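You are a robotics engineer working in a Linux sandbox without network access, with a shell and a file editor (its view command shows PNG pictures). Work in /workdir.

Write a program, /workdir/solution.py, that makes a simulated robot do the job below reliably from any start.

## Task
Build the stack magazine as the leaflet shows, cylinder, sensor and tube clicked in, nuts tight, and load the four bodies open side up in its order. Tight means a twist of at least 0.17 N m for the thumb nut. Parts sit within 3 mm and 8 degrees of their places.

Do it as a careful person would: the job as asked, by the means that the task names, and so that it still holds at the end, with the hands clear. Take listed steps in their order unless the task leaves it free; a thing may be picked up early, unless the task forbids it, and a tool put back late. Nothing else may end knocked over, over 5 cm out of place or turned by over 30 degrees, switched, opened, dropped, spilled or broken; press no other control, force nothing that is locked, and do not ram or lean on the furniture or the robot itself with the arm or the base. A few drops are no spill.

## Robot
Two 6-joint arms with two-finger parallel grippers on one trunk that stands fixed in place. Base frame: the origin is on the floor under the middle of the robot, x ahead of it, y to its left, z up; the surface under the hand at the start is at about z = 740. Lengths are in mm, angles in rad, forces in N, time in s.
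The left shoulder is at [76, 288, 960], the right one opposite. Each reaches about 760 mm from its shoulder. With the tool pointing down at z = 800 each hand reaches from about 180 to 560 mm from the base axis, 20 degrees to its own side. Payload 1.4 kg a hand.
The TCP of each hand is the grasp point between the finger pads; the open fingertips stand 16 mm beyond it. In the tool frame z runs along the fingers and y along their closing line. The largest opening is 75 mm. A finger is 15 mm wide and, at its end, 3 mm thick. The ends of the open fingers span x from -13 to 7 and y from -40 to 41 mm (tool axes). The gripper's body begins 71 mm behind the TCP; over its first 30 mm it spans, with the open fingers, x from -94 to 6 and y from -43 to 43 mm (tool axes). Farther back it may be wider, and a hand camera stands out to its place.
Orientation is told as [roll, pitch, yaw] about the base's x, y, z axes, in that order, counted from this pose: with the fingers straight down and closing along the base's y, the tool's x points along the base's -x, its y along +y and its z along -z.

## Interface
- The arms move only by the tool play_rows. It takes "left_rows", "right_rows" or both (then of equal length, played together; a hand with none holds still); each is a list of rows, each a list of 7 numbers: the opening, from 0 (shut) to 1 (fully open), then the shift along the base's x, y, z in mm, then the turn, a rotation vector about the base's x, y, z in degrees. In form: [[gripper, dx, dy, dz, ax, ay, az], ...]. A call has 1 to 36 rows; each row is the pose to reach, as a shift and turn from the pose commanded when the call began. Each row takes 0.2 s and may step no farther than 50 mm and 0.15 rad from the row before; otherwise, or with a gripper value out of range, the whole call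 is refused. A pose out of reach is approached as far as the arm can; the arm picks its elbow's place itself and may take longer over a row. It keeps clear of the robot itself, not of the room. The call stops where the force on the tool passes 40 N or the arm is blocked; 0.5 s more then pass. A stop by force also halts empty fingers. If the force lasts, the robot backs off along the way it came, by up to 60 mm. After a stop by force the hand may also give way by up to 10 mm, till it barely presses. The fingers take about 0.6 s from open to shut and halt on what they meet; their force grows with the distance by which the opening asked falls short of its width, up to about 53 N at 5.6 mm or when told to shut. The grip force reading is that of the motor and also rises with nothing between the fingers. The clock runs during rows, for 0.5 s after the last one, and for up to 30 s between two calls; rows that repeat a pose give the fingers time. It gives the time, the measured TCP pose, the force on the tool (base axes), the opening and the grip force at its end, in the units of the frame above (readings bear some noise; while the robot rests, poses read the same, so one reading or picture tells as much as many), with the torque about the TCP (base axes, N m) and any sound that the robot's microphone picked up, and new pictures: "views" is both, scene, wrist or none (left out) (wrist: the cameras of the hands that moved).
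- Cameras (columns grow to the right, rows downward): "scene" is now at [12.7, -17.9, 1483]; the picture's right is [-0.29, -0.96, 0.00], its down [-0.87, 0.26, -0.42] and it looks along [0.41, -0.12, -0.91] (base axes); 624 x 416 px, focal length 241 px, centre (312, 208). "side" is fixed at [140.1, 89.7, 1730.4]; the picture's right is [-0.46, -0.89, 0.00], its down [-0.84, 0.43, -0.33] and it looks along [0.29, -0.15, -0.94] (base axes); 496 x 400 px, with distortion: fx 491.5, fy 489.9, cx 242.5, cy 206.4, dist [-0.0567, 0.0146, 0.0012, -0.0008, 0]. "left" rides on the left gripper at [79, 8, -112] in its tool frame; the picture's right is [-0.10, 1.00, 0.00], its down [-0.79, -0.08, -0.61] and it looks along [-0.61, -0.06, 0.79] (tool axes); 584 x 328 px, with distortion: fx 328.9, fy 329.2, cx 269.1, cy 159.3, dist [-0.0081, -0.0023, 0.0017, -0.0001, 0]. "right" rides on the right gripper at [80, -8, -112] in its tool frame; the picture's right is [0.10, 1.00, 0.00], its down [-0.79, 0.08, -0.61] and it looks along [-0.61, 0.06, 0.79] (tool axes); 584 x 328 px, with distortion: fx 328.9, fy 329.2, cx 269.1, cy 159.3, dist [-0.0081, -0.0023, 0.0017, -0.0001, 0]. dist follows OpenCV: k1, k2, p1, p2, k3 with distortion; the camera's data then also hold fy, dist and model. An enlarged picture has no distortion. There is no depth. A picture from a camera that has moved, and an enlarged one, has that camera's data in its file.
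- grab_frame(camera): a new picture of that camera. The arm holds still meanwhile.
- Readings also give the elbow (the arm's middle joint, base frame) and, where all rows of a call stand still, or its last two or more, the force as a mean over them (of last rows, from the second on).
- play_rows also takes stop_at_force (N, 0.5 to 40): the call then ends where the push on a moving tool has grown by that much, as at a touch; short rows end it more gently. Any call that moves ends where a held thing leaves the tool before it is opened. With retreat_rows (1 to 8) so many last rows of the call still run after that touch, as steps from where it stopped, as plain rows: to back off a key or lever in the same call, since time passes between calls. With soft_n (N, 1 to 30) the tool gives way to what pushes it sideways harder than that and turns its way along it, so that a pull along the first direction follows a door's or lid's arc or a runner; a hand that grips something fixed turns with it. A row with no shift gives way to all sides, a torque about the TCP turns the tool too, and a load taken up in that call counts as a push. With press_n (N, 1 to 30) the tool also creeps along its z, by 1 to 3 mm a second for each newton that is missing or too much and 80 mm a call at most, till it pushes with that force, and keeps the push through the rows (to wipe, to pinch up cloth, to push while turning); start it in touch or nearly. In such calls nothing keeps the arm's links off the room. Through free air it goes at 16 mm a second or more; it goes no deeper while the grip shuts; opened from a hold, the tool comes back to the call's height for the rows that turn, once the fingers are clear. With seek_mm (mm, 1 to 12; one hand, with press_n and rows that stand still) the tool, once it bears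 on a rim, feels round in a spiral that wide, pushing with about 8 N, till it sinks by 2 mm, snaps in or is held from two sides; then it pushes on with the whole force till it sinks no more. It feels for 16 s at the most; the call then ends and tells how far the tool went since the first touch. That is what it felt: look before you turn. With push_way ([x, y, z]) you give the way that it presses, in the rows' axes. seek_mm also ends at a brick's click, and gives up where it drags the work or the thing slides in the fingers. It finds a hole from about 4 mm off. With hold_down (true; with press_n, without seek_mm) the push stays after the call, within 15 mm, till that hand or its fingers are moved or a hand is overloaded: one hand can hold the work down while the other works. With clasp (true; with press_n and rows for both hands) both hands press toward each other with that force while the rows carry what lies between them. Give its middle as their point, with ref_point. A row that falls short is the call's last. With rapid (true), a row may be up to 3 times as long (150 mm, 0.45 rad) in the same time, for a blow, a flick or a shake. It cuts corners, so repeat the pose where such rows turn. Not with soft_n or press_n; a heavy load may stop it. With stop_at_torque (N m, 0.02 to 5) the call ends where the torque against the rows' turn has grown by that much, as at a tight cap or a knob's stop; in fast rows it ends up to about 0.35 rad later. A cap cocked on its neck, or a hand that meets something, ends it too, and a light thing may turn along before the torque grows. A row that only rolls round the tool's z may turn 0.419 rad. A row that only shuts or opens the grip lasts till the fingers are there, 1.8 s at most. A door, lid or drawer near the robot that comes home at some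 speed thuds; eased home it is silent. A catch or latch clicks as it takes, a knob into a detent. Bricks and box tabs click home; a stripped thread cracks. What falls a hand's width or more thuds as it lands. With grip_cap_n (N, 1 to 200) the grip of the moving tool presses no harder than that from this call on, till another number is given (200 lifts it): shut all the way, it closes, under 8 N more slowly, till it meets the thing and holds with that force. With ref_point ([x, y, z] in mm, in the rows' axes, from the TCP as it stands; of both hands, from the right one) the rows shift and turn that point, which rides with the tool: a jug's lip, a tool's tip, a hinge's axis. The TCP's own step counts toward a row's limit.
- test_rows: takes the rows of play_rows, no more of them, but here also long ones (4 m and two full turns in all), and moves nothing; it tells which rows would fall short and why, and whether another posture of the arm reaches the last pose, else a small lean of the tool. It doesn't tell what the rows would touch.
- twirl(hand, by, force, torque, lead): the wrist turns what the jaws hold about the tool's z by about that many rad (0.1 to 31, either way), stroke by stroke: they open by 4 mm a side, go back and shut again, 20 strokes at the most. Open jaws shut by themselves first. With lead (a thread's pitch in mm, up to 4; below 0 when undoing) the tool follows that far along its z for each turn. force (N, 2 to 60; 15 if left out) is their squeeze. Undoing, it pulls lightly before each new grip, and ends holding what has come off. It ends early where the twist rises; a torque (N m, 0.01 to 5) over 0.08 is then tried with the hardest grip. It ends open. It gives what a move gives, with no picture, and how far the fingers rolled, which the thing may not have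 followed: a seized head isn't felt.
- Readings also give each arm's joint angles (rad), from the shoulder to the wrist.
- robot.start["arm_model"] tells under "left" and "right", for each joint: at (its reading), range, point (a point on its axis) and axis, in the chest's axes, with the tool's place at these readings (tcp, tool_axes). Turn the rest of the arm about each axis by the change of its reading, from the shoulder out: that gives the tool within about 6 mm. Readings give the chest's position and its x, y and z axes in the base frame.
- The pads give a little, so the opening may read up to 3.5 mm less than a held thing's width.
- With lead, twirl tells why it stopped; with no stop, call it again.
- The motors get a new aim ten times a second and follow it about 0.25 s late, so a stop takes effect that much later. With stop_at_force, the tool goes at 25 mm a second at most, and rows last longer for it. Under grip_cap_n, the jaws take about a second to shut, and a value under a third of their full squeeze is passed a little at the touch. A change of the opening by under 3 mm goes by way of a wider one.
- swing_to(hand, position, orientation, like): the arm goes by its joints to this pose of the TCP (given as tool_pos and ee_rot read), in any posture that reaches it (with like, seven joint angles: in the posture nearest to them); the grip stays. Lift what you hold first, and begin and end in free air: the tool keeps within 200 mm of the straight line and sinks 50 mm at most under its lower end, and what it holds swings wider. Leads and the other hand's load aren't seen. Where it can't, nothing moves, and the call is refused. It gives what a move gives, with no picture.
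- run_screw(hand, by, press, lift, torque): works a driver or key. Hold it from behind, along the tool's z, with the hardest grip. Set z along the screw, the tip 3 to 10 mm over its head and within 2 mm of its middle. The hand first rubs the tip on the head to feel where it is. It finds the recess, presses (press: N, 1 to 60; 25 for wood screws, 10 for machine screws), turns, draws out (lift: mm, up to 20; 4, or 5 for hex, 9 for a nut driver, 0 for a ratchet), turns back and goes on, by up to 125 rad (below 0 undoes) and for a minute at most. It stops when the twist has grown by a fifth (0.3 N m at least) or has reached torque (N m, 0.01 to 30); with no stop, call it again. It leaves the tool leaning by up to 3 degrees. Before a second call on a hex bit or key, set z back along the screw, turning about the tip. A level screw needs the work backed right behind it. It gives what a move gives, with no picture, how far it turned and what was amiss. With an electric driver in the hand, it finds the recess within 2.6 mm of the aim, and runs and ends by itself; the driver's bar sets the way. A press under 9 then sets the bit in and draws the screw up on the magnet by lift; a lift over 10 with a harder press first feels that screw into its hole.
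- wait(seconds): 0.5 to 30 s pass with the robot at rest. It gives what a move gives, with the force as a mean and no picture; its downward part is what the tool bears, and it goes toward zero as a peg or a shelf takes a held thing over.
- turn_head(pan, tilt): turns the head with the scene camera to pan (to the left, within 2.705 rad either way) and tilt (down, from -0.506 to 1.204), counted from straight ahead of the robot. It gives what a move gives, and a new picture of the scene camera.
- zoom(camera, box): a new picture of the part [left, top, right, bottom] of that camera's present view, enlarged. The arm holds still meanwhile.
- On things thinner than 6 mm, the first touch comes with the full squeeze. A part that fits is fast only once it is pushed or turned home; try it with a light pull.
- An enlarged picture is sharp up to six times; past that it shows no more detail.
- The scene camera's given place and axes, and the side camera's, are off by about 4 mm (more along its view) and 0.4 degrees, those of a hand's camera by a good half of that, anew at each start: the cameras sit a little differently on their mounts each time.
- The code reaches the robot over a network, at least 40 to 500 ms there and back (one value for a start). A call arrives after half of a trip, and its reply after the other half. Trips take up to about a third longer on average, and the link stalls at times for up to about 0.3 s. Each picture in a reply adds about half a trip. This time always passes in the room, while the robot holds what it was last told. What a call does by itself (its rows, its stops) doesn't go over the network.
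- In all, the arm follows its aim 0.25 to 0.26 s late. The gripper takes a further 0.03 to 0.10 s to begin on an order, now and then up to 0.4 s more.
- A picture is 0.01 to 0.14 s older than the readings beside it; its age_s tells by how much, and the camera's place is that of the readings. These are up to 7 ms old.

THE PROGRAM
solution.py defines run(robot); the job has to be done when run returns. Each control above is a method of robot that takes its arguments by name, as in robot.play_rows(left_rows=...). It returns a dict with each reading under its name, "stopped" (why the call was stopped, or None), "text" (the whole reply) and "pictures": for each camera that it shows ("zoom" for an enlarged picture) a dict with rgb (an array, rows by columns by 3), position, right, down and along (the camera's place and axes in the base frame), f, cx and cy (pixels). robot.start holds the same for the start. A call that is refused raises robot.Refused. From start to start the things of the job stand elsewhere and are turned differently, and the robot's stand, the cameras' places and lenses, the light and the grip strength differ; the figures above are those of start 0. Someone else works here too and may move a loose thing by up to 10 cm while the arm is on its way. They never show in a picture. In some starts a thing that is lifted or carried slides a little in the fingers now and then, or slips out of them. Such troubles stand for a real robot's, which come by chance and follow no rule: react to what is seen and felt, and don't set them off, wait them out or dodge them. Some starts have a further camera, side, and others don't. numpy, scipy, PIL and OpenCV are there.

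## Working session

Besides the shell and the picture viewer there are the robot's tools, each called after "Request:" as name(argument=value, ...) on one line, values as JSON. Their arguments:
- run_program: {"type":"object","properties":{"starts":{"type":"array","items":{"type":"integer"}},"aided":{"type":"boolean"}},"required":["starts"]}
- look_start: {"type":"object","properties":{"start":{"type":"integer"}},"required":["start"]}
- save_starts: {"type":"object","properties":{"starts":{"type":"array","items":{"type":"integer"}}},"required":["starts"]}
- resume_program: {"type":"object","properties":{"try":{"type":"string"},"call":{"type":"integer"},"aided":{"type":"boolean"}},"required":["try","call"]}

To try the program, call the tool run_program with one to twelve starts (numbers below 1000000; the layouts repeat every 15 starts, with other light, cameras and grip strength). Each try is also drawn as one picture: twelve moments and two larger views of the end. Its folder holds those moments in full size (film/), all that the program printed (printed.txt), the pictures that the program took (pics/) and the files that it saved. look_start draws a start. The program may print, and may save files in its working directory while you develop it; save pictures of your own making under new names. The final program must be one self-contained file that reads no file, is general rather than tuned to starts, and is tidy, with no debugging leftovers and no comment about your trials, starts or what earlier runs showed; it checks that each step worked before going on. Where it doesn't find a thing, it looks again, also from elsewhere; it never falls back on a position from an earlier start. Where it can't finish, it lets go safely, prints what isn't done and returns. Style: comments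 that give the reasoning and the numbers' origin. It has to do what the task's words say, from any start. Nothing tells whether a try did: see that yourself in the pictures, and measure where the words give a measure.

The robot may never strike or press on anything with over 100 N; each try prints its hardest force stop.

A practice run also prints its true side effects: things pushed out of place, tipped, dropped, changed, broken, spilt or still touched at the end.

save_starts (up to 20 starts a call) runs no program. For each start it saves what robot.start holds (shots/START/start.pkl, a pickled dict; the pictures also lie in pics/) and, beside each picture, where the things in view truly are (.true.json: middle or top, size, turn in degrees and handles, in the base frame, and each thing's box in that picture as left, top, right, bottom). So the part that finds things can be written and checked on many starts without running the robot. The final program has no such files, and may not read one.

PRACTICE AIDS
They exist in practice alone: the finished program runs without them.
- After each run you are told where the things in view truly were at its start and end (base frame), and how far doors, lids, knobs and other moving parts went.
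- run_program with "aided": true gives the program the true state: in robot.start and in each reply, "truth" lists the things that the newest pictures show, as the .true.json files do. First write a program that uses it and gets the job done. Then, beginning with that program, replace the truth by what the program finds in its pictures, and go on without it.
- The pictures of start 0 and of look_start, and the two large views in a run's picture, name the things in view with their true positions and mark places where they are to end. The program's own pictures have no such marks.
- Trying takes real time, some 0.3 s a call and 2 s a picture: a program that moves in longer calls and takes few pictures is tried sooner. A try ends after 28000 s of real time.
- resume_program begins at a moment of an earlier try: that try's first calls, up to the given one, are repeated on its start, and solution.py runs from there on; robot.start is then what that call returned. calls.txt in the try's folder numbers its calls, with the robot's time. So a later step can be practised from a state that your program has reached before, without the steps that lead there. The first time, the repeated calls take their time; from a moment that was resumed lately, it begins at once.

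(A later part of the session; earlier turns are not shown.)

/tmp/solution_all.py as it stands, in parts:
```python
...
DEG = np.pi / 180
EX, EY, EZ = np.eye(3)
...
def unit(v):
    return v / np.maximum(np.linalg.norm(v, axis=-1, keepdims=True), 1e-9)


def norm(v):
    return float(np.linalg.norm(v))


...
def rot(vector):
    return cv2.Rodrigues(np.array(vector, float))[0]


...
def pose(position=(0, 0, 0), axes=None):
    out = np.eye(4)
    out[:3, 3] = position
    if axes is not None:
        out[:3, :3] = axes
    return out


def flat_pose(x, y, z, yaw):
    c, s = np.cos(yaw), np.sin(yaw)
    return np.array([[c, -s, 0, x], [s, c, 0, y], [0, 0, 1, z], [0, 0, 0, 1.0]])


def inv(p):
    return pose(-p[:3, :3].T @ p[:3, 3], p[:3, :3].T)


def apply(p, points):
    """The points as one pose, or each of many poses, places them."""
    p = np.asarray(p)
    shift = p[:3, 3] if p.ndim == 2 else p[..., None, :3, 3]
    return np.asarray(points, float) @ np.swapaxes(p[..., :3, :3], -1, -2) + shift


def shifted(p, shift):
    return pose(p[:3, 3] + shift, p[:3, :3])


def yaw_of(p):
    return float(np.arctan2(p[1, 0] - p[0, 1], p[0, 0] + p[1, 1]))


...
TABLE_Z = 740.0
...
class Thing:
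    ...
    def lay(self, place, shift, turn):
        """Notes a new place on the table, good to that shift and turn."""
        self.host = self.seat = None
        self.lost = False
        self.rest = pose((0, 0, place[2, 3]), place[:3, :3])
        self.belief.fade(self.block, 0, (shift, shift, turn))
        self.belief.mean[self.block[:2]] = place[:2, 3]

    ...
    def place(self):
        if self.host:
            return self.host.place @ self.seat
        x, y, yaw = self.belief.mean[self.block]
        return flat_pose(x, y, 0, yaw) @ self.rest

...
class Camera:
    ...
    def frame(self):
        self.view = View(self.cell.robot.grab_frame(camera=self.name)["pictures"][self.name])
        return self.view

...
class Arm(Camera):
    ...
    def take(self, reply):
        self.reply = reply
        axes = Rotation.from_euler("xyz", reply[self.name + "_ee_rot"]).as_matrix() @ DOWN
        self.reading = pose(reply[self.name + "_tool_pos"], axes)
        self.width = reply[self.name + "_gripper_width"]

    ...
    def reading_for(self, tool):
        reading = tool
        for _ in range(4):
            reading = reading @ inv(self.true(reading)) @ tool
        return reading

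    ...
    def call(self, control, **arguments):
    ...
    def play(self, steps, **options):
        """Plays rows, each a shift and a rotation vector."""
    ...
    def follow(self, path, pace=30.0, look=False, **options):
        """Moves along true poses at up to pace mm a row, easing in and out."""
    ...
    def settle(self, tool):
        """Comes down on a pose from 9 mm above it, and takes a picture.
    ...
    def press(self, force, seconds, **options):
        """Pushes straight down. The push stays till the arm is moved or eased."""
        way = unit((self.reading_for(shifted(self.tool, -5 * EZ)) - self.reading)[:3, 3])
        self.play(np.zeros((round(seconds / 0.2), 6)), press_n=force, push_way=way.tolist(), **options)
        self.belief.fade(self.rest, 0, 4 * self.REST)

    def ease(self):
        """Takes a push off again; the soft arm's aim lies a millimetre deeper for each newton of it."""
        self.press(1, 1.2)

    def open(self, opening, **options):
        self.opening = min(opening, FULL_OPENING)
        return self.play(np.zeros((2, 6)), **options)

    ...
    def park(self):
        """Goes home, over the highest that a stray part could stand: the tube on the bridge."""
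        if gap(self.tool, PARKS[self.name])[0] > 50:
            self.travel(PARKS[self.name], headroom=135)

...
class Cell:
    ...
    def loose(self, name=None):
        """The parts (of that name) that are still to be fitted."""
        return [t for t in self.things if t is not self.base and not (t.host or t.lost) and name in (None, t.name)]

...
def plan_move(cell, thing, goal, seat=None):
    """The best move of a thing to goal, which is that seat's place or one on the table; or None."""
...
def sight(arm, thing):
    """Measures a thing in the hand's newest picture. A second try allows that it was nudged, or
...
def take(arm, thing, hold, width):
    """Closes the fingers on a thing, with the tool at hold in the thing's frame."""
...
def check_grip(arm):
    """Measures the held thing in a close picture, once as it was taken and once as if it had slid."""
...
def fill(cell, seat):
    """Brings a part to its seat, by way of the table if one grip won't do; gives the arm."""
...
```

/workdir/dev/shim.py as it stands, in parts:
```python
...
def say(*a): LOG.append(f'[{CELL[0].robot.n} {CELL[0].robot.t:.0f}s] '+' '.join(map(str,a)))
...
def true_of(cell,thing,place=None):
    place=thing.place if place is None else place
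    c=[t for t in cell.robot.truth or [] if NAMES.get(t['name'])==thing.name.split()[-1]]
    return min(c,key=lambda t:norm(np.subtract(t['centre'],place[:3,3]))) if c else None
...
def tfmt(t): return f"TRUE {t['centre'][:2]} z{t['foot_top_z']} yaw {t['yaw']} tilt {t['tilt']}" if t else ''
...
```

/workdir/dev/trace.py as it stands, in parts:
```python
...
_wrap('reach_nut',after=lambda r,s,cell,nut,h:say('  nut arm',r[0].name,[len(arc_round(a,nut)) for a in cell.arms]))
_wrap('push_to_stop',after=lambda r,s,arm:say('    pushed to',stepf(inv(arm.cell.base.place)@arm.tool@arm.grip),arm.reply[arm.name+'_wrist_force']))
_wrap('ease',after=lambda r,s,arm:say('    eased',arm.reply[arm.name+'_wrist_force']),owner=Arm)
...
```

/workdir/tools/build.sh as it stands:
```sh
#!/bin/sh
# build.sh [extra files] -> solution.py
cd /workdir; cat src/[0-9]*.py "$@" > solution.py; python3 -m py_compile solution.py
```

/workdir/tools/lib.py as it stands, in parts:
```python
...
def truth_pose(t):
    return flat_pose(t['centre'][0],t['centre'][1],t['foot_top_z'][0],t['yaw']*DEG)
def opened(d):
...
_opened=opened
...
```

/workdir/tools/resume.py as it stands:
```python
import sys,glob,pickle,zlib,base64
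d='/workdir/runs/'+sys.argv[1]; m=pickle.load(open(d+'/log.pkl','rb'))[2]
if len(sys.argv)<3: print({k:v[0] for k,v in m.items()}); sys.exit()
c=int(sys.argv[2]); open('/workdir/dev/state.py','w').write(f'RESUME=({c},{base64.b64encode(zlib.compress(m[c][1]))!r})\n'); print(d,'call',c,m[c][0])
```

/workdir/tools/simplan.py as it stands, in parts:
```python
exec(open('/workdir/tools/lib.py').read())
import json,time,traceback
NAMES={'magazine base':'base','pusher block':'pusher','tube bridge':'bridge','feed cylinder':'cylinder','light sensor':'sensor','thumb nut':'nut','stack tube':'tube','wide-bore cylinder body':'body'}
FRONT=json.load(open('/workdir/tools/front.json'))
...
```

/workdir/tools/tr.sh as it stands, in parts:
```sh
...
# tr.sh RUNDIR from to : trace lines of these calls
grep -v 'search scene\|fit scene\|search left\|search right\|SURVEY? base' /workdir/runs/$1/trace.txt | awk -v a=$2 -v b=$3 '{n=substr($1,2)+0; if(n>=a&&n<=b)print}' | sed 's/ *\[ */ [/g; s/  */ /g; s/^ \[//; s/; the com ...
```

```bash
cd /workdir; cat > /tmp/b.py <<'EOF'
exec(open('/workdir/tools/lib.py').read())
import re
for d in sorted(glob.glob('/workdir/runs/039_*'))+['/workdir/runs/032_start48']:
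    tr=open(d+'/trace.txt').read().split('\n')
    idx=[i for i,l in enumerate(tr) if '===== purple body' in l]
    if not idx: continue
    print('##',d[-7:]); 
    for l in tr[idx[0]:idx[0]+14]:
        if 'fit ' in l or 'took' in l: continue
        if '===== yellow' in l: break
        print('   ',l[:170])
    print('   ',[l for l in tr if 'pushed to' in l])
    start,log,marks=_opened(d.split('/')[-1])
    n0=int(tr[idx[0]][1:].split()[0])
    for n in range(n0+6,n0+30):
        if n in log and log[n][2].get('truth'):
            T=log[n][2]['truth']; base=[t for t in T if t['name']=='magazine base']
            for t in T:
                if 'body' in t['name'] and base and norm(np.subtract(t['centre'][:2],base[0]['centre'][:2]))<60 and t['centre'][2]<800:
                    print('      ',n,t['centre'],t['foot_top_z'],t['tilt'],apply(inv(truth_pose(base[0])),t['centre']).round(1)); break
            else: continue
            break
EOF
python3 /tmp/b.py
```

```text
## start58
    [350 1065s] ===== purple body:r lean 5/5 w40 cost 0.6 from [ 564. -209.] to [389. -27.] 19
    [356 1081s]     held purple body d1 sup 0.86 [-0.1  0.  -0.2] [ 0.  -0.2  0. ] w 38.9
    [358 1091s]     lined in 2 [0.4 0.2 0.8] [-0.  -0.1 -0.4]
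    [360 1096s]     at [0.5 0.1 0.2] [-0.  -0.1  0. ] F [1.0, -0.3, 0.8]
    [364 1102s]     stack purple body sup 0.82 z 11.7
    [364 1102s]     stack purple body sup 0.49 z 23.2
    [364 1102s]     stack purple body sup 0.46 z 40.4
    ['[104 329s]     pushed to [ 3.8  0.4 11.9] [-0.2  0.8 -0.2] [-2.9, 1.4, 3.6]']
       361 [390.0, -25.0, 764.0] [752.0, 777.0] 0 [-43.9   0.6  24. ]
## start59
    [300 1010s] ===== purple body:r lean 0/0 w40 cost 0.4 from [ 461. -213.] to [366.  -7.] 43
    [306 1028s]     held purple body d1 sup 0.83 [-0.   0.1 -0.7] [-0.1 -0.1 -0. ] w 38.6
    [308 1039s]     lined in 2 [ 0.1 -0.2 -1.1] [-0.   0.2 -0.3]
    [310 1044s]     at [-0.  -0.2  0.9] [-0.1  0.1 -0.2] F [-0.2, -0.4, 1.3]
    [314 1051s]     stack purple body sup 0.70 z 12.2
    [314 1051s]     stack purple body sup 0.51 z 25.5
    [314 1051s]     stack purple body sup 0.49 z 35.7
    ['[77 285s]     pushed to [ 4.2 -0.1 12. ] [-0.1  0.4  0.2] [2.4, -2.8, 4.7]']
       311 [368.0, -3.0, 764.0] [752.0, 777.0] 0 [-45.6   0.6  24. ]
## start60
    [299 961s] ===== purple body:l lean 0/0 w40 cost 0.5 from [ 352. -103.] to [396.  46.] 17
    [307 987s]     held purple body d1 sup 0.77 [-0.1 -0.   0.1] [-0.2 -0.2  0. ] w 39.0
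    [308 993s]     lined in 1 [ 0.2  0.2 -0. ] [-0.1 -0.1 -0. ]
    [310 998s]     at [0.4 0.2 1. ] [ 0.  -0.2 -0. ] F [0.4, -0.7, 0.4]
    [314 1005s]     stack purple body sup 0.65 z 9.4
    ['[61 235s]     pushed to [ 4.1  0.5 12.6] [-0.1  0.4 -0. ] [-1.6, 0.9, 3.6]']
       311 [403.0, 42.0, 764.0] [752.0, 777.0] 0 [-43.4   0.   24. ]
## start61
    [299 939s] ===== purple body:r lean 5/5 w40 cost 0.4 from [ 366. -158.] to [384.  45.] 95
    [304 955s]     held purple body d1 sup 0.77 [-0.1  0.1  0.1] [-0.   0.1 -0. ] w 38.6
    [306 966s]     lined in 2 [-0.1  1.  -0.9] [-0.   0.2  0.2]
    [308 970s]     at [0.8 1.  0.7] [-0.  -0.1  0.2] F [0.2, 0.2, 1.4]
    [312 977s]     stack purple body sup 0.85 z 33.0
    [312 977s]     stack purple body sup 0.77 z 34.7
    [312 977s]     stack purple body sup 0.90 z 35.6
    [312 977s]     stack purple body sup 0.48 z 44.3
    [314 983s]     stack purple body sup 0.82 z 33.3
    [314 983s]     stack purple body sup 0.84 z 33.8
    [314 983s]     stack purple body sup 0.86 z 34.4
    [316 988s]     stack purple body sup 0.46 z 17.9
    ['[67 215s]     pushed to [ 4.8 -0.8 12.1] [-0.   0.4 -0.1] [-0.4, -0.5, 3.1]']
       309 [385.0, 46.0, 788.0] [772.0, 804.0] 7 [-45.    0.7  48. ]
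## start62
    [285 1001s] ===== purple body:r lean 0/0 w40 cost 0.3 from [ 452. -364.] to [443. -98.] -101
    [292 1025s]     held purple body d1 sup 0.79 [-0.3 -0.  -0.2] [-0.   0.5  0. ] w 38.7
    [295 1040s]     lined in 3 [-0.   0.  -0.4] [-0.1  0.2 -0. ]
    [297 1045s]     at [ 0.2 -0.5  1. ] [-0.2  0.2 -0. ] F [0.3, -0.1, 0.9]
    [301 1052s]     stack purple body sup 0.57 z 9.5
    ['[49 196s]     pushed to [ 4.2 -0.8 12.8] [-0.5  0.5 -0.2] [-0.6, -2.8, 2.6]']
       298 [441.0, -101.0, 764.0] [752.0, 777.0] 0 [-45.9   0.2  24. ]
## start63
    [293 982s] ===== purple body:r lean 10/10 w40 cost 0.6 from [ 425. -126.] to [397.  33.] 25
    [299 1000s]     held purple body d1 sup 0.91 [0.1 0.1 0.1] [-0.1 -0.4  0. ] w 39.0
    [303 1021s]     lined in 4 [-0.5 -0.  -0.3] [-0.2  0.1 -0.1]
    [305 1026s]     at [-0.3  0.8  0.7] [-0.1  0.  -0.1] F [1.6, 1.3, 0.9]
    [309 1036s]     stack purple body sup 0.70 z 12.8
    [309 1036s]     stack purple body sup 0.50 z 29.0
    [309 1036s]     stack purple body sup 0.53 z 31.3
    ['[62 236s]     pushed to [ 4.5 -0.2 11.9] [ 0.3  0.5 -0. ] [2.1, -1.6, 5.6]']
       306 [401.0, 30.0, 764.0] [752.0, 777.0] 0 [-46.   -1.3  24. ]
## start64
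    [422 1152s] ===== purple body:l lean 25/25 w40 cost 1.7 from [ 427. -154.] to [451. 127.] 9
    [427 1164s]     held purple body d1 sup 0.95 [-0.3 -0.  -0.3] [ 0.3  0.2 -0.1] w 39.0
    [430 1178s]     lined in 3 [ 0.2 -0.4 -1.1] [0.1 0.2 0.1]
    [432 1182s]     at [0.5 0.2 1. ] [0.1 0.1 0.1] F [0.1, 0.1, 0.8]
    [436 1190s]     stack purple body sup 0.47 z 18.2
    [436 1190s]     stack purple body sup 0.81 z 33.7
    [436 1190s]     stack purple body sup 0.84 z 34.0
    [436 1190s]     stack purple body sup 0.84 z 34.9
    [438 1196s]     stack purple body sup 0.46 z 17.9
    [438 1196s]     stack purple body sup 0.74 z 33.3
    [438 1196s]     stack purple body sup 0.87 z 33.5
    [438 1196s]     stack purple body sup 0.84 z 35.9
    [440 1202s]     stack purple body sup 0.47 z 17.7
    ['[83 242s]     pushed to [ 4.  -0.4 12. ] [-0.1 -0.1  0. ] [-1.1, 1.0, 4.6]']
       433 [451.0, 127.0, 788.0] [773.0, 803.0] 7 [-44.   -1.5  48. ]
## start65
    [369 1178s] ===== purple body:r lean 15/15 w40 cost 0.9 from [ 505. -265.] to [430.  37.] 40
    [377 1201s]     held purple body d1 sup 0.90 [ 0.   0.  -0.9] [ 0.2 -0.2 -0.1] w 38.6
    [379 1211s]     lined in 2 [-0.3  0.9  1.5] [ 0.3  0.1 -0. ]
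    [381 1215s]     at [-0.1  0.3 -0.1] [ 0.2  0.1 -0.1] F [4.5, 5.3, 4.9]
    [385 1225s]     stack purple body sup 0.68 z 12.6
    ['[82 295s]     pushed to [ 4.1  0.4 12.7] [0.  0.7 0.2] [1.1, -1.1, 5.7]']
       382 [433.0, 36.0, 764.0] [752.0, 777.0] 0 [-45.3  -0.4  24. ]
## start68
    [285 896s] ===== purple body:r lean 15/15 w40 cost 0.7 from [ 438. -383.] to [407.  33.] 87
    [292 916s]     held purple body d1 sup 0.83 [ 0.   0.1 -0.5] [ 0.2 -0.4 -0.1] w 38.8
    [293 921s]     lined in 1 [ 0.4 -0.7 -2.5] [-0.3 -0.1  0.1]
    [295 925s]     at [-0.4  0.5  0.6] [0.3 0.2 0.2] F [0.9, 1.2, -0.3]
    [301 940s]     stack purple body sup 0.49 z 31.0
    [303 945s] !!!!! TROUBLE the purple body isn't seen on the stack < run run work new confirm_body
    [315 957s]   search scene base 0.86 [435.8  -3.3 740. ] yaw -52.0 tilt 0.0
    [315 957s]   search scene yellow body 0.84 [ 352.3 -231.1  740. ] yaw 8.0 tilt 0.0
    [315 957s]   search scene teal body 0.90 [ 586.7 -355.9  740. ] yaw 8.0 tilt 0.0
    [315 957s]   search scene purple body 0.84 [ 545.2 -247.3  740. ] yaw 4.0 tilt 0.0
    [315 957s]   SURVEY? base  [434.5  -3.4 740. ] yaw -53.5 tilt 0.0 TRUE [437.0, -2.0] z[740.0, 803.0] yaw -54.0 tilt 0
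    ['[50 185s]     pushed to [ 3.8 -0.1 12.7] [-0.3  0.8 -0. ] [-3.5, 3.0, 3.2]']
       296 [406.0, 40.0, 764.0] [752.0, 777.0] 0 [-52.2  -0.4  24. ]
## start69
    [344 1033s] ===== purple body:r lean 5/5 w40 cost 0.4 from [ 440. -352.] to [427. -12.] 6
    [351 1055s]     held purple body d1 sup 0.71 [-0.2  0.1  0.1] [ 0.  -0.3  0. ] w 38.9
    [352 1060s]     lined in 1 [ 0.  -0.6  0.5] [-0.3 -0.2 -0.1]
    [354 1065s]     at [ 0.9 -0.2 -0. ] [ 0.1 -0.1 -0.1] F [0.7, -0.4, 0.5]
    [358 1071s]     stack purple body sup 0.65 z 9.3
    ['[95 277s]     pushed to [ 4.  -1.1 12.2] [-0.6  0.4 -0.1] [-4.2, 2.1, 3.5]']
       355 [428.0, -8.0, 764.0] [752.0, 777.0] 0 [-44.6   1.2  24. ]
## start48
    [292 1004s] ===== purple body:r lean 5/5 w40 cost 0.4 from [ 422. -120.] to [404.  53.] 34
    [299 1028s]     held purple body d1 sup 0.82 [-0.1  0.1 -1.7] [ 0.1 -0.4  0. ] w 38.6
    [301 1038s]     lined in 2 [0.8 0.6 0.9] [-0.  -0.3  0.2]
    [303 1043s]     at [ 0.5 -0.1 -1.2] [-0.1 -0.3  0.2] F [-2.2, -3.2, -0.1]
    [307 1051s]     stack purple body sup 0.45 z 14.8
    [307 1051s]     stack purple body sup 0.83 z 33.4
    [307 1051s]     stack purple body sup 0.88 z 35.1
    [307 1051s]     stack purple body sup 0.85 z 36.8
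    [309 1056s]     stack purple body sup 0.61 z 33.1
    [309 1056s]     stack purple body sup 0.85 z 39.3
    [309 1056s]     stack purple body sup 0.86 z 39.7
    []
       304 [413.0, 45.0, 788.0] [773.0, 803.0] 7 [-44.6   0.6  48. ]
```

```bash
cd /workdir; cat > dev/e_drop.py <<'EOF'
class Enough(BaseException): pass
def work(cell,attempt):
    thing=min(cell.loose('purple body')+cell.loose('teal body')+cell.loose('yellow body'),key=lambda t:norm(t.place[:2,3]-(430,-196)))
    home=thing.place
    for method in (0,1,2,3)*3:
        move=plan_move(cell,thing,home); arm=move.arm
        take(arm,thing,move.hold,move.width)
        tool=shifted(move.goal@inv(arm.grip),100*EZ)
        arm.follow([tool],pace=15); arm.settle(tool); check_grip(arm)
        p=arm.tool@arm.grip; w=arm.width; t0=true_of(cell,thing,p); arm.held=None; info=''
        if method in (1,2):
            arm.play(np.zeros((6,6)),grip_cap_n=(2,1)[method-1]); info=f"w {arm.width} gf {arm.reply[arm.name+'_gripper_force']}"
            arm.open(w+(9,4.5)[method-1],views='wrist')
            arm.play(np.zeros((1,6)),grip_cap_n=200)
        elif method==3:
            rows=[[float((w+d)/75),0,0,0.01*(k%2),0,0,0] for k,d in enumerate(np.r_[-4:3:0.35])]
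            arm.call('play_rows',**{arm.name+'_rows':rows}); info=f"w {arm.width}"
            arm.open(w+9,views='wrist')
        else: arm.open(w+9,views='wrist')
        q=p.copy(); q[:3,:3]=rot(yaw_of(p)*EZ); q[2,3]=TABLE_Z
        thing.lay(q,5,2*DEG); A=arm.tool[:3,:3]
        try: sight(arm,thing)
        except Trouble: say('lost',tfmt(true_of(cell,thing,p))); break
        say('>>> method',method,'offset (tool x,y)',((thing.place-q)[:3,3]@A)[:2].round(1),info,'w0',w,tfmt(t0),tfmt(true_of(cell,thing)))
    raise Enough
EOF
tools/build.sh dev/shim.py dev/state.py dev/e_drop.py dev/trace.py
```

```text
(no output)
```

Request:
resume_program(try="032_start57", call=486, aided=true)

```text
start 57: the program ran to its end; ended at 1413 s after 109 calls; force stops 0; side effects: none; picture: runs/040_start57/film.png
truly, at the start (base frame, mm): magazine base middle [483.0, 30.0, 771.0], turned -85.0 degrees; pusher block middle [423.0, 243.0, 751.0], turned 59.0 degrees; tube bridge middle [338.0, 41.0, 747.0], turned -1.0 degrees; wide-bore cylinder body middle [431.0, -196.0, 752.0], turned -133.0 degrees; wide-bore cylinder body middle [383.0, -368.0, 752.0], turned -110.0 degrees; wide-bore cylinder body middle [497.0, -297.0, 752.0], turned -51.0 degrees; wide-bore cylinder body middle [347.0, -207.0, 752.0], turned 20.0 degrees; feed cylinder middle [597.0, -8.0, 756.0], turned -87.0 degrees; light sensor middle [297.0, -66.0, 761.0], turned 60.0 degrees; thumb nut middle [270.0, 43.0, 746.0], turned 175.0 degrees; thumb nut middle [363.0, -293.0, 746.0], turned -108.0 degrees; stack tube middle [580.0, -178.0, 782.0], turned -159.0 degrees
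truly, at the end (base frame, mm): magazine base middle [428.0, -11.0, 771.0], turned -49.0 degrees; pusher block middle [430.0, -13.0, 763.0], turned -48.0 degrees; tube bridge middle [399.0, 23.0, 785.0], turned 132.0 degrees; wide-bore cylinder body middle [423.0, -194.0, 752.0], turned -134.0 degrees; wide-bore cylinder body middle [383.0, -368.0, 752.0], turned -110.0 degrees; wide-bore cylinder body middle [497.0, -297.0, 752.0], turned -51.0 degrees; wide-bore cylinder body middle [347.0, -207.0, 752.0], turned 20.0 degrees; feed cylinder middle [471.0, -59.0, 774.0], turned -48.0 degrees; light sensor middle [398.0, 93.0, 769.0], turned -49.0 degrees; thumb nut middle [442.0, 61.0, 798.0], turned -102.0 degrees; thumb nut middle [355.0, -16.0, 798.0], turned 73.0 degrees; stack tube middle [580.0, -178.0, 782.0], turned -159.0 degrees; magazine leaflet middle [761.0, 63.0, 873.0], turned -85.0 degrees
calls 595 t 1412.4
```

```bash
cd /workdir; grep -E '>>>|lost|~|TROUBLE|Error' runs/040_start57/trace.txt | cut -c1-250
```

```text
[497 1203s]    ~ thud 
[497 1203s] >>> method 0 offset (tool x,y) [-0.8 -0.3]  w0 38.9 TRUE [428.0, -197.0] z[841.0, 866.0] yaw -133.0 tilt 0 TRUE [429.0, -197.0] z[740.0, 765.0] yaw -133.0 tilt 0
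[506 1223s]    ~ thud 
[507 1224s] >>> method 1 offset (tool x,y) [  3.9 -15.9] w 39.5 gf 6.7 w0 38.6 TRUE [432.0, -196.0] z[841.0, 866.0] yaw -134.0 tilt 0 TRUE [410.0, -198.0] z[740.0, 765.0] yaw -134.0 tilt 0
[515 1241s]    ~ thud 
[516 1242s] >>> method 2 offset (tool x,y) [ 1.  -7.4] w 39.4 gf 5.1 w0 38.6 TRUE [423.0, -197.0] z[842.0, 868.0] yaw -133.0 tilt 0 TRUE [411.0, -200.0] z[740.0, 765.0] yaw -133.0 tilt 0
[523 1259s]    ~ thud 
[524 1260s] >>> method 3 offset (tool x,y) [-1.3  1.4] w 40.3 w0 38.7 TRUE [419.0, -196.0] z[842.0, 867.0] yaw -134.0 tilt 0 TRUE [421.0, -197.0] z[740.0, 765.0] yaw -134.0 tilt 0
[532 1278s]    ~ thud 
[532 1278s] >>> method 0 offset (tool x,y) [-1. -2.]  w0 38.9 TRUE [421.0, -196.0] z[842.0, 868.0] yaw -134.0 tilt 0 TRUE [419.0, -197.0] z[740.0, 765.0] yaw -134.0 tilt 0
[542 1301s]    ~ thud 
[543 1302s] >>> method 1 offset (tool x,y) [-1.2 -0.3] w 39.5 gf 6.3 w0 38.4 TRUE [419.0, -195.0] z[842.0, 868.0] yaw -134.0 tilt 0 TRUE [419.0, -195.0] z[740.0, 765.0] yaw -134.0 tilt 0
[551 1318s]    ~ thud 
[552 1319s] >>> method 2 offset (tool x,y) [-0.2 -0.6] w 39.6 gf 6.0 w0 38.6 TRUE [419.0, -196.0] z[844.0, 869.0] yaw -135.0 tilt 0 TRUE [419.0, -196.0] z[740.0, 765.0] yaw -134.0 tilt 0
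[560 1339s]    ~ thud 
[561 1340s] >>> method 3 offset (tool x,y) [-0.8 -0.3] w 40.6 w0 38.6 TRUE [418.0, -195.0] z[843.0, 868.0] yaw -134.0 tilt 0 TRUE [418.0, -196.0] z[740.0, 765.0] yaw -134.0 tilt 0
[569 1358s]    ~ thud 
[569 1358s] >>> method 0 offset (tool x,y) [-3.7 17.8]  w0 38.6 TRUE [418.0, -198.0] z[842.0, 867.0] yaw -134.0 tilt 0 TRUE [439.0, -194.0] z[740.0, 765.0] yaw -134.0 tilt 0
[577 1375s]    ~ thud 
[578 1376s] >>> method 1 offset (tool x,y) [-0.5  0.1] w 39.5 gf 6.2 w0 39.1 TRUE [421.0, -196.0] z[843.0, 868.0] yaw -134.0 tilt 0 TRUE [422.0, -196.0] z[740.0, 765.0] yaw -134.0 tilt 0
[586 1392s]    ~ thud 
[587 1393s] >>> method 2 offset (tool x,y) [-1.  -0.6] w 39.5 gf 5.4 w0 38.7 TRUE [421.0, -195.0] z[844.0, 869.0] yaw -134.0 tilt 0 TRUE [421.0, -195.0] z[740.0, 765.0] yaw -134.0 tilt 0
[594 1411s]    ~ thud 
[595 1412s] >>> method 3 offset (tool x,y) [-0.3  1.6] w 41.4 w0 38.9 TRUE [421.0, -195.0] z[842.0, 867.0] yaw -134.0 tilt 0 TRUE [423.0, -194.0] z[740.0, 765.0] yaw -134.0 tilt 0
```

```bash
cd /workdir; python3 - <<'EOF'
s=open('dev/e_drop.py').read()
s=s.replace("(0,1,2,3)*3","(3,4,5)*7")
s=s.replace("arm.follow([tool],pace=15); arm.settle(tool); check_grip(arm)","arm.follow([tool],pace=15,look=True)")
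s=s.replace("""        elif method==3:
            rows=[[float((w+d)/75),0,0,0.01*(k%2),0,0,0] for k,d in enumerate(np.r_[-4:3:0.35])]
            arm.call('play_rows',**{arm.name+'_rows':rows}); info=f"w {arm.width}"
            arm.open(w+9,views='wrist')""","""        elif method>=3:
            ds={3:np.r_[-4:4:0.35,9,9],4:np.r_[[-w]*7,9,9],5:np.r_[-4,-4,-4,-4:9:1.0]}[method]
            rows=[[float((w+d)/75),0,0,0.01*(k%2),0,0,0] for k,d in enumerate(ds)]
            arm.opening=w+9; t=cell.robot.t
            arm.call('play_rows',**{arm.name+'_rows':rows},views='wrist'); info=f"w {arm.width} dt {cell.robot.t-t:.1f}" """)
open('dev/e_drop.py','w').write(s)
EOF
tools/build.sh dev/shim.py dev/state.py dev/e_drop.py dev/trace.py
```

```text
(no output)
```

Request:
resume_program(try="032_start57", call=486, aided=true)

```text
start 57: the program ran to its end; ended at 1541 s after 125 calls; force stops 0; side effects: none; picture: runs/041_start57/film.png
truly, at the start (base frame, mm): magazine base middle [483.0, 30.0, 771.0], turned -85.0 degrees; pusher block middle [423.0, 243.0, 751.0], turned 59.0 degrees; tube bridge middle [338.0, 41.0, 747.0], turned -1.0 degrees; wide-bore cylinder body middle [431.0, -196.0, 752.0], turned -133.0 degrees; wide-bore cylinder body middle [383.0, -368.0, 752.0], turned -110.0 degrees; wide-bore cylinder body middle [497.0, -297.0, 752.0], turned -51.0 degrees; wide-bore cylinder body middle [347.0, -207.0, 752.0], turned 20.0 degrees; feed cylinder middle [597.0, -8.0, 756.0], turned -87.0 degrees; light sensor middle [297.0, -66.0, 761.0], turned 60.0 degrees; thumb nut middle [270.0, 43.0, 746.0], turned 175.0 degrees; thumb nut middle [363.0, -293.0, 746.0], turned -108.0 degrees; stack tube middle [580.0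, -178.0, 782.0], turned -159.0 degrees
truly, at the end (base frame, mm): magazine base middle [428.0, -11.0, 771.0], turned -49.0 degrees; pusher block middle [430.0, -13.0, 763.0], turned -48.0 degrees; tube bridge middle [399.0, 23.0, 785.0], turned 132.0 degrees; wide-bore cylinder body middle [440.0, -200.0, 752.0], turned 98.0 degrees; wide-bore cylinder body middle [383.0, -368.0, 752.0], turned -110.0 degrees; wide-bore cylinder body middle [497.0, -297.0, 752.0], turned -51.0 degrees; wide-bore cylinder body middle [347.0, -207.0, 752.0], turned 20.0 degrees; feed cylinder middle [471.0, -59.0, 774.0], turned -48.0 degrees; light sensor middle [398.0, 93.0, 769.0], turned -49.0 degrees; thumb nut middle [442.0, 61.0, 798.0], turned -102.0 degrees; thumb nut middle [355.0, -16.0, 798.0], turned 73.0 degrees; stack tube middle [580.0, -178.0, 782.0], turned -159.0 degrees; magazine leaflet middle [761.0, 63.0, 873.0], turned -85.0 degrees
calls 611 t 1540.4
```

```bash
cd /workdir; grep -E '>>>|lost|TROUBLE|Error' $(ls -d runs/04*_start57 | tail -1)/trace.txt | cut -c1-200 | sort -k5,5 -s | cut -d' ' -f3-
```

```text
>>> method 3 offset (tool x,y) [ 2.1 -2. ] w 47.7 dt 5.8 w0 38.8 TRUE [431.0, -196.0] z[840.0, 865.0] yaw -133.0 tilt 0 TRUE [428.0, -194.0] z[740.0, 765.0] yaw -133.0 tilt 0
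>>> method 3 offset (tool x,y) [ 0.  -2.8] w 47.4 dt 5.9 w0 38.9 TRUE [429.0, -195.0] z[838.0, 863.0] yaw -134.0 tilt 1 TRUE [425.0, -196.0] z[740.0, 765.0] yaw -133.0 tilt 0
>>> method 3 offset (tool x,y) [-2.3  6.7] w 48.4 dt 6.1 w0 39.0 TRUE [429.0, -193.0] z[839.0, 865.0] yaw -132.0 tilt 0 TRUE [437.0, -192.0] z[740.0, 765.0] yaw -133.0 tilt 0
>>> method 3 offset (tool x,y) [ -6.1 -12.3] w 47.3 dt 5.9 w0 38.8 TRUE [431.0, -193.0] z[839.0, 865.0] yaw -133.0 tilt 1 TRUE [420.0, -204.0] z[740.0, 765.0] yaw -133.0 tilt 0
>>> method 3 offset (tool x,y) [-1.  -1.1] w 47.5 dt 6.1 w0 38.8 TRUE [432.0, -196.0] z[838.0, 863.0] yaw -131.0 tilt 0 TRUE [431.0, -196.0] z[740.0, 765.0] yaw -132.0 tilt 0
>>> method 3 offset (tool x,y) [-24.7   9.5] w 47.4 dt 6.4 w0 38.7 TRUE [430.0, -194.0] z[837.0, 862.0] yaw -135.0 tilt 0 TRUE [454.0, -218.0] z[740.0, 765.0] yaw -102.0 tilt 0
>>> method 3 offset (tool x,y) [-7.4 -1.2] w 47.9 dt 6.1 w0 38.8 TRUE [433.0, -199.0] z[837.0, 862.0] yaw 98.0 tilt 0 TRUE [435.0, -208.0] z[740.0, 765.0] yaw 98.0 tilt 0
>>> method 4 offset (tool x,y) [-0.9 -1. ] w 47.8 dt 2.7 w0 38.8 TRUE [430.0, -195.0] z[839.0, 865.0] yaw -134.0 tilt 0 TRUE [429.0, -195.0] z[740.0, 765.0] yaw -134.0 tilt 0
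>>> method 4 offset (tool x,y) [-1.1  0.3] w 47.8 dt 2.7 w0 38.9 TRUE [431.0, -194.0] z[840.0, 865.0] yaw -133.0 tilt 0 TRUE [431.0, -194.0] z[740.0, 765.0] yaw -133.0 tilt 0
>>> method 4 offset (tool x,y) [-1.5  0.8] w 47.9 dt 2.7 w0 38.7 TRUE [430.0, -193.0] z[839.0, 864.0] yaw -133.0 tilt 0 TRUE [431.0, -192.0] z[740.0, 765.0] yaw -132.0 tilt 0
>>> method 4 offset (tool x,y) [-1.6  7.6] w 47.9 dt 2.6 w0 38.7 TRUE [428.0, -194.0] z[840.0, 865.0] yaw -133.0 tilt 0 TRUE [437.0, -192.0] z[740.0, 765.0] yaw -130.0 tilt 0
>>> method 4 offset (tool x,y) [-0.1 -0.9] w 47.6 dt 2.6 w0 38.8 TRUE [431.0, -195.0] z[837.0, 862.0] yaw -132.0 tilt 0 TRUE [430.0, -195.0] z[740.0, 765.0] yaw -132.0 tilt 0
>>> method 4 offset (tool x,y) [ 0.3 -0.9] w 47.9 dt 2.7 w0 39.1 TRUE [435.0, -198.0] z[839.0, 865.0] yaw 98.0 tilt 1 TRUE [433.0, -198.0] z[740.0, 765.0] yaw 98.0 tilt 0
>>> method 4 offset (tool x,y) [-0.1 -1.9] w 47.7 dt 2.7 w0 38.6 TRUE [433.0, -203.0] z[839.0, 864.0] yaw 98.0 tilt 1 TRUE [431.0, -203.0] z[740.0, 765.0] yaw 99.0 tilt 0
>>> method 5 offset (tool x,y) [-0.3 -0.9] w 46.3 dt 4.1 w0 38.8 TRUE [428.0, -196.0] z[837.0, 862.0] yaw -134.0 tilt 1 TRUE [427.0, -195.0] z[740.0, 765.0] yaw -134.0 tilt 0
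>>> method 5 offset (tool x,y) [5.4 4.5] w 46.2 dt 4.1 w0 38.9 TRUE [428.0, -195.0] z[838.0, 863.0] yaw -133.0 tilt 0 TRUE [430.0, -186.0] z[740.0, 765.0] yaw -132.0 tilt 0
>>> method 5 offset (tool x,y) [-0.7 -1.1] w 46.6 dt 4.7 w0 38.7 TRUE [429.0, -193.0] z[838.0, 863.0] yaw -132.0 tilt 0 TRUE [428.0, -193.0] z[740.0, 765.0] yaw -133.0 tilt 0
>>> method 5 offset (tool x,y) [-12.8  -0.8] w 46.6 dt 4.6 w0 38.8 TRUE [429.0, -194.0] z[840.0, 865.0] yaw -130.0 tilt 0 TRUE [433.0, -207.0] z[740.0, 765.0] yaw -131.0 tilt 0
>>> method 5 offset (tool x,y) [-1.4  2.1] w 47.1 dt 4.1 w0 38.9 TRUE [430.0, -195.0] z[838.0, 864.0] yaw -132.0 tilt 0 TRUE [433.0, -195.0] z[740.0, 765.0] yaw -135.0 tilt 0
>>> method 5 offset (tool x,y) [-0.1 -0.1] w 46.1 dt 4.8 w0 38.5 TRUE [433.0, -198.0] z[837.0, 862.0] yaw 98.0 tilt 0 TRUE [433.0, -198.0] z[740.0, 765.0] yaw 98.0 tilt 0
>>> method 5 offset (tool x,y) [-1.5  5.1] w 46.4 dt 4.1 w0 38.7 TRUE [433.0, -201.0] z[835.0, 861.0] yaw 99.0 tilt 0 TRUE [440.0, -200.0] z[740.0, 765.0] yaw 98.0 tilt 0
```

```bash
cd /workdir; cat > dev/e_jam.py <<'EOF'
class Enough(BaseException): pass
def bodies(cell):
    b=true_of(cell,cell.base); P=flat_pose(*b['centre'][:2],740,b['yaw']*DEG)
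    return [(apply(inv(P),t['centre']).round(1).tolist(),t['tilt']) for t in cell.robot.truth if 'body' in t['name'] and norm(np.subtract(t['centre'][:2],b['centre'][:2]))<70]
def work(cell,attempt):
    cell.seats[7].done=True
    cell.head.frame(); say('>>> start',bodies(cell))
    for seat in cell.seats[8:]:
        arm=fill(cell,seat); seat.done=True
        cell.head.frame(); say('>>> after',seat.name,bodies(cell))
    for arm in cell.arms: arm.park()
    raise Enough
EOF
python3 tools/resume.py 039_start61 311; tools/build.sh dev/shim.py dev/state.py dev/e_jam.py dev/trace.py
```

```text
Traceback (most recent call last):
  File "/workdir/tools/resume.py", line 4, in <module>
    c=int(sys.argv[2]); open('/workdir/dev/state.py','w').write(f'RESUME=({c},{base64.b64encode(zlib.compress(m[c][1]))!r})\n'); print(d,'call',c,m[c][0])
                                                                                                              ~^^^
KeyError: 311
```

```bash
cd /workdir; python3 tools/resume.py 039_start61 | tr ' ' '\n' | tail -40 | tr '\n' ' '; python3 tools/resume.py 039_start68 | tr ' ' '\n' | tail -50 | tr '\n' ' '
```

```text
299: 'plan purple body', 310: 'confirm body', 316: 'let go', 328: 'confirm body', 334: 'let go', 345: 'confirm body', 351: 'let go', 362: 'confirm body', 369: 'let go', 380: 'confirm body', 387: 'let go', 398: 'confirm body', 404: 'let go'} 80: 'plan bridge', 93: 'plan nut', 104: 'tighten', 175: 'plan nut', 187: 'tighten', 271: 'plan tube', 285: 'plan purple body', 297: 'confirm body', 303: 'let go', 315: 'confirm body', 319: 'plan yellow body', 332: 'confirm body', 334: 'plan teal body', 349: 'confirm body', 351: 'plan purple body', 363: 'confirm body'} 
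```

```bash
cd /workdir; python3 tools/resume.py 039_start61 310; tools/build.sh dev/shim.py dev/state.py dev/e_jam.py dev/trace.py
```

```text
/workdir/runs/039_start61 call 310 confirm body
```

Request:
resume_program(try="039_start61", call=310, aided=true)

```text
start 61: the program ran to its end; ended at 1131 s after 54 calls; force stops 0; side effects: none; picture: runs/042_start61/film.png
truly, at the start (base frame, mm): magazine base middle [501.0, 109.0, 771.0], turned 85.0 degrees; pusher block middle [329.0, 312.0, 751.0], turned 146.0 degrees; tube bridge middle [305.0, 72.0, 747.0], turned -5.0 degrees; wide-bore cylinder body middle [498.0, -380.0, 752.0], turned -73.0 degrees; wide-bore cylinder body middle [323.0, -239.0, 752.0], turned 119.0 degrees; wide-bore cylinder body middle [390.0, -364.0, 752.0], turned -37.0 degrees; wide-bore cylinder body middle [367.0, -158.0, 752.0], turned -22.0 degrees; feed cylinder middle [464.0, 302.0, 756.0], turned -22.0 degrees; light sensor middle [381.0, 206.0, 761.0], turned 57.0 degrees; thumb nut middle [315.0, 228.0, 746.0], turned -33.0 degrees; thumb nut middle [315.0, -47.0, 746.0], turned 121.0 degrees; stack tube middle [449.0, -138.0, 782.0], turned 127.0 degrees; magazine leaflet middle [738.0, 90.0, 873.0], turned -97.0 degrees
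truly, at the end (base frame, mm): magazine base middle [412.0, 82.0, 771.0], turned 54.0 degrees; pusher block middle [415.0, 85.0, 763.0], turned 54.0 degrees; tube bridge middle [385.0, 46.0, 785.0], turned 54.0 degrees; wide-bore cylinder body middle [386.0, 46.0, 864.0], turned -173.0 degrees; wide-bore cylinder body middle [385.0, 46.0, 813.0], turned -23.0 degrees; wide-bore cylinder body middle [385.0, 46.0, 838.0], turned 52.0 degrees; wide-bore cylinder body middle [385.0, 46.0, 788.0], turned 73.0 degrees; feed cylinder middle [449.0, 135.0, 774.0], turned 54.0 degrees; light sensor middle [317.0, 29.0, 769.0], turned 54.0 degrees; thumb nut middle [338.0, 79.0, 798.0], turned 155.0 degrees; thumb nut middle [433.0, 12.0, 798.0], turned -123.0 degrees; stack tube middle [385.0, 46.0, 824.0], turned -28.0 degrees
calls 364 t 1131.1
```

```bash
cd /workdir; grep -E '>>>|lost|~|TROUBLE|Error| at ' $(ls -d runs/04*_start61 | tail -1)/trace.txt | cut -c1-200
```

```text
[314 0s] >>> start [([-45.0, 0.7, 48.0], 7)]
[325 1015s]     at [ 0.9 -0.4  6.2] [-0.8 -0.5  0.2] F [-6.6, -4.3, 6.3]
[332 1034s]     at [0.4 0.3 2.2] [ 0.  -0.3  0.2] F [0.1, 1.1, 2.3]
[335 1039s] >>> after yellow body [([-45.0, 0.7, 73.0], 7), ([-45.0, 0.7, 48.0], 7)]
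[344 1067s]     at [0.2 0.4 0.9] [ 0.  -0.3  0.2] F [0.4, 0.3, -0.6]
[347 1071s] >>> after teal body [([-45.0, 0.7, 73.0], 7), ([-45.0, 0.7, 98.0], 7), ([-45.0, 0.7, 48.0], 7)]
[359 1118s]     at [0.6 0.2 0.8] [ 0.3 -0.4  0.1] F [-1.6, -2.8, 0.5]
[362 1122s] >>> after purple body [([-44.4, -0.1, 124.0], 7), ([-45.0, 0.7, 73.0], 7), ([-45.0, 0.7, 98.0], 7), ([-45.0, 0.7, 48.0], 7)]
```

```bash
cd /workdir; python3 - <<'EOF'
s=open('dev/e_jam.py').read()
s=s.replace("""    for arm in cell.arms: arm.park()
""","""    base=cell.base; tool=arm.tool; top=apply(base.place,(-45,0,136))
    tool=pose(top-16*tool[:3,2],tool[:3,:3])
    arm.opening=20; arm.follow([shifted(tool,12*EZ)],pace=6); arm.settle(shifted(tool,5*EZ))
    def tell(what):
        b=bodies(cell); say('>>>',what,b,arm.reply[arm.name+'_wrist_force'],arm.reply['stopped'],(arm.tool-tool)[:3,3].round(1)); return min(x[0][2] for x in b)<40
    for force in (5,10,20,30):
        arm.press(force,2.4,views='both')
        if tell(f'press {force}'): break
    else:
        for turn in (0.6,-1.2,0.6):
            way=unit((arm.reading_for(shifted(arm.tool,-5*EZ))-arm.reading)[:3,3])
            arm.play([np.r_[0,0,0,way*turn*k/12] for k in range(1,13)],press_n=15,push_way=way.tolist(),views='both')
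            if tell(f'twist {turn}'): break
    arm.ease(); arm.follow([shifted(tool,40*EZ)],pace=10)
    cell.head.frame(); tell('end')
""")
open('dev/e_jam.py','w').write(s)
EOF
tools/build.sh dev/shim.py dev/state.py dev/e_jam.py dev/trace.py
```

```text
(no output)
```

Request:
resume_program(try="039_start61", call=310, aided=true)

```text
start 61: the program ran to its end; ended at 1149 s after 62 calls; force stops 0; side effects: none; picture: runs/043_start61/film.png
truly, at the start (base frame, mm): magazine base middle [501.0, 109.0, 771.0], turned 85.0 degrees; pusher block middle [329.0, 312.0, 751.0], turned 146.0 degrees; tube bridge middle [305.0, 72.0, 747.0], turned -5.0 degrees; wide-bore cylinder body middle [498.0, -380.0, 752.0], turned -73.0 degrees; wide-bore cylinder body middle [323.0, -239.0, 752.0], turned 119.0 degrees; wide-bore cylinder body middle [390.0, -364.0, 752.0], turned -37.0 degrees; wide-bore cylinder body middle [367.0, -158.0, 752.0], turned -22.0 degrees; feed cylinder middle [464.0, 302.0, 756.0], turned -22.0 degrees; light sensor middle [381.0, 206.0, 761.0], turned 57.0 degrees; thumb nut middle [315.0, 228.0, 746.0], turned -33.0 degrees; thumb nut middle [315.0, -47.0, 746.0], turned 121.0 degrees; stack tube middle [449.0, -138.0, 782.0], turned 127.0 degrees; magazine leaflet middle [738.0, 90.0, 873.0], turned -97.0 degrees
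truly, at the end (base frame, mm): magazine base middle [412.0, 82.0, 771.0], turned 54.0 degrees; pusher block middle [415.0, 85.0, 763.0], turned 54.0 degrees; tube bridge middle [385.0, 46.0, 785.0], turned 54.0 degrees; wide-bore cylinder body middle [390.0, 37.0, 861.0], turned -177.0 degrees; wide-bore cylinder body middle [387.0, 43.0, 812.0], turned -24.0 degrees; wide-bore cylinder body middle [389.0, 41.0, 837.0], turned 45.0 degrees; wide-bore cylinder body middle [385.0, 45.0, 787.0], turned 72.0 degrees; feed cylinder middle [449.0, 135.0, 774.0], turned 54.0 degrees; light sensor middle [317.0, 29.0, 769.0], turned 54.0 degrees; thumb nut middle [338.0, 79.0, 798.0], turned 155.0 degrees; thumb nut middle [433.0, 12.0, 798.0], turned -123.0 degrees; stack tube middle [388.0, 42.0, 827.0], turned -22.0 degrees
Trouble: the right arm was held up (short of its goal).
Trouble: the yellow body can't be found.
Trouble: the yellow body can't be found.
Trouble: the yellow body can't be found.
Trouble: the yellow body can't be found.
Trouble: the yellow body can't be found.
Not done: any step
calls 372 t 1148.5
```

```bash
cd /workdir; grep -E '>>>|lost|~|TROUBLE|Error' $(ls -d runs/04*_start61 | tail -1)/trace.txt | cut -c1-260
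```

```text
[314 0s] >>> start [([-45.0, 0.7, 48.0], 7)]
[328 1021s] >>> after yellow body [([-45.0, 0.7, 73.0], 7), ([-45.0, 0.7, 48.0], 7)]
[339 1052s] >>> after teal body [([-45.0, 0.7, 73.0], 7), ([-45.0, 0.7, 98.0], 7), ([-45.0, 0.7, 48.0], 7)]
[354 1108s] >>> after purple body [([-44.4, -0.1, 124.0], 7), ([-45.0, 0.7, 73.0], 7), ([-45.0, 0.7, 98.0], 7), ([-45.0, 0.7, 48.0], 7)]
[357 1117s]    ~ pop 
[357 1117s] >>> press 5 [([-44.7, -6.5, 121.0], 11), ([-44.6, -1.5, 72.0], 11), ([-44.3, -3.7, 97.0], 11), ([-44.4, -0.1, 46.0], 11)] [0.7, 1.4, 6.8] None [ 4.8 -2.5 -1. ]
[358 1120s] >>> press 10 [([-44.6, -10.1, 120.0], 13), ([-44.0, -2.3, 71.0], 13), ([-43.9, -5.9, 96.0], 13), ([-44.4, -0.1, 46.0], 13)] [-0.5, -1.9, 10.2] None [ 7.4 -4.2 -2.9]
[359 1123s] >>> press 20 [([-42.7, -16.2, 118.0], 15), ([-44.3, -3.7, 70.0], 15), ([-43.4, -11.7, 94.0], 15), ([-44.4, -0.1, 45.0], 15)] [-1.4, -1.2, 18.4] None [12.5 -7.  -6.5]
[360 1126s] >>> press 30 [([-42.3, -18.4, 118.0], 15), ([-44.3, -3.7, 70.0], 15), ([-42.8, -12.6, 93.0], 15), ([-45.0, 0.7, 45.0], 15)] [-5.4, -3.1, 28.4] None [ 13.8 -10.4 -15.1]
[361 1129s] >>> twist 0.6 [([-44.3, -17.3, 118.0], 14), ([-44.3, -3.7, 70.0], 14), ([-44.8, -11.5, 94.0], 14), ([-45.0, 0.7, 46.0], 14)] [-2.2, -3.8, 15.3] None [ 12.2 -12.1  -7.8]
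[362 1132s]    ~ right row 9 (row 9: joint 6 at its end (1 is at the shoulder); short by 0.0 mm and 0.0 rad)
[362 1132s] >>> twist -1.2 [([-39.3, -17.4, 119.0], 14), ([-42.9, -3.9, 71.0], 14), ([-41.2, -11.4, 94.0], 14), ([-44.4, -0.1, 46.0], 14)] [0.5, -3.9, 13.7] None [19.6 -8.6 -9.3]
[363 1135s] >>> twist 0.6 [([-40.7, -17.2, 118.0], 14), ([-43.5, -3.1, 71.0], 14), ([-41.8, -10.6, 94.0], 14), ([-45.0, 0.7, 46.0], 14)] [0.0, -4.2, 15.0] None [ 17.4 -11.3 -10.3]
[365 1139s] !!!!! TROUBLE the right arm was held up (short of its goal) < run run work follow play_poses
[366 1139s] >>> start [([-49.3, -8.7, 121.0], 11), ([-46.2, -2.7, 72.0], 11), ([-46.7, -5.5, 97.0], 11), ([-45.8, 0.1, 47.0], 11)]
[366 1139s] !!!!! TROUBLE the yellow body can't be found < <module> run run work fill
[367 1139s] >>> start [([-49.3, -8.7, 121.0], 11), ([-46.2, -2.7, 72.0], 11), ([-46.7, -5.5, 97.0], 11), ([-45.8, 0.1, 47.0], 11)]
[367 1139s] !!!!! TROUBLE the yellow body can't be found < <module> run run work fill
[368 1139s] >>> start [([-49.3, -8.7, 121.0], 11), ([-46.2, -2.7, 72.0], 11), ([-46.7, -5.5, 97.0], 11), ([-45.8, 0.1, 47.0], 11)]
[368 1139s] !!!!! TROUBLE the yellow body can't be found < <module> run run work fill
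[369 1139s] >>> start [([-49.3, -8.7, 121.0], 11), ([-46.2, -2.7, 72.0], 11), ([-46.7, -5.5, 97.0], 11), ([-45.8, 0.1, 47.0], 11)]
[369 1139s] !!!!! TROUBLE the yellow body can't be found < <module> run run work fill
[370 1139s] >>> start [([-49.3, -8.7, 121.0], 11), ([-46.2, -2.7, 72.0], 11), ([-46.7, -5.5, 97.0], 11), ([-45.8, 0.1, 47.0], 11)]
[370 1139s] !!!!! TROUBLE the yellow body can't be found < <module> run run work fill
```

```bash
cd /workdir; python3 - <<'EOF'
s=open('dev/e_drop.py').read()
s=s.replace("(3,4,5)*7","(6,)*16").replace("ds={3:","ds={6:np.r_[[-w]*5,75-w,75-w],3:").replace("arm.opening=w+9; t=","arm.opening=75; t=").replace("float((w+d)/75)","float(min((w+d)/75,1))")
open('dev/e_drop.py','w').write(s)
EOF
python3 tools/resume.py 032_start57 486; tools/build.sh dev/shim.py dev/state.py dev/e_drop.py dev/trace.py
```

```text
/workdir/runs/032_start57 call 486 plan tube
```

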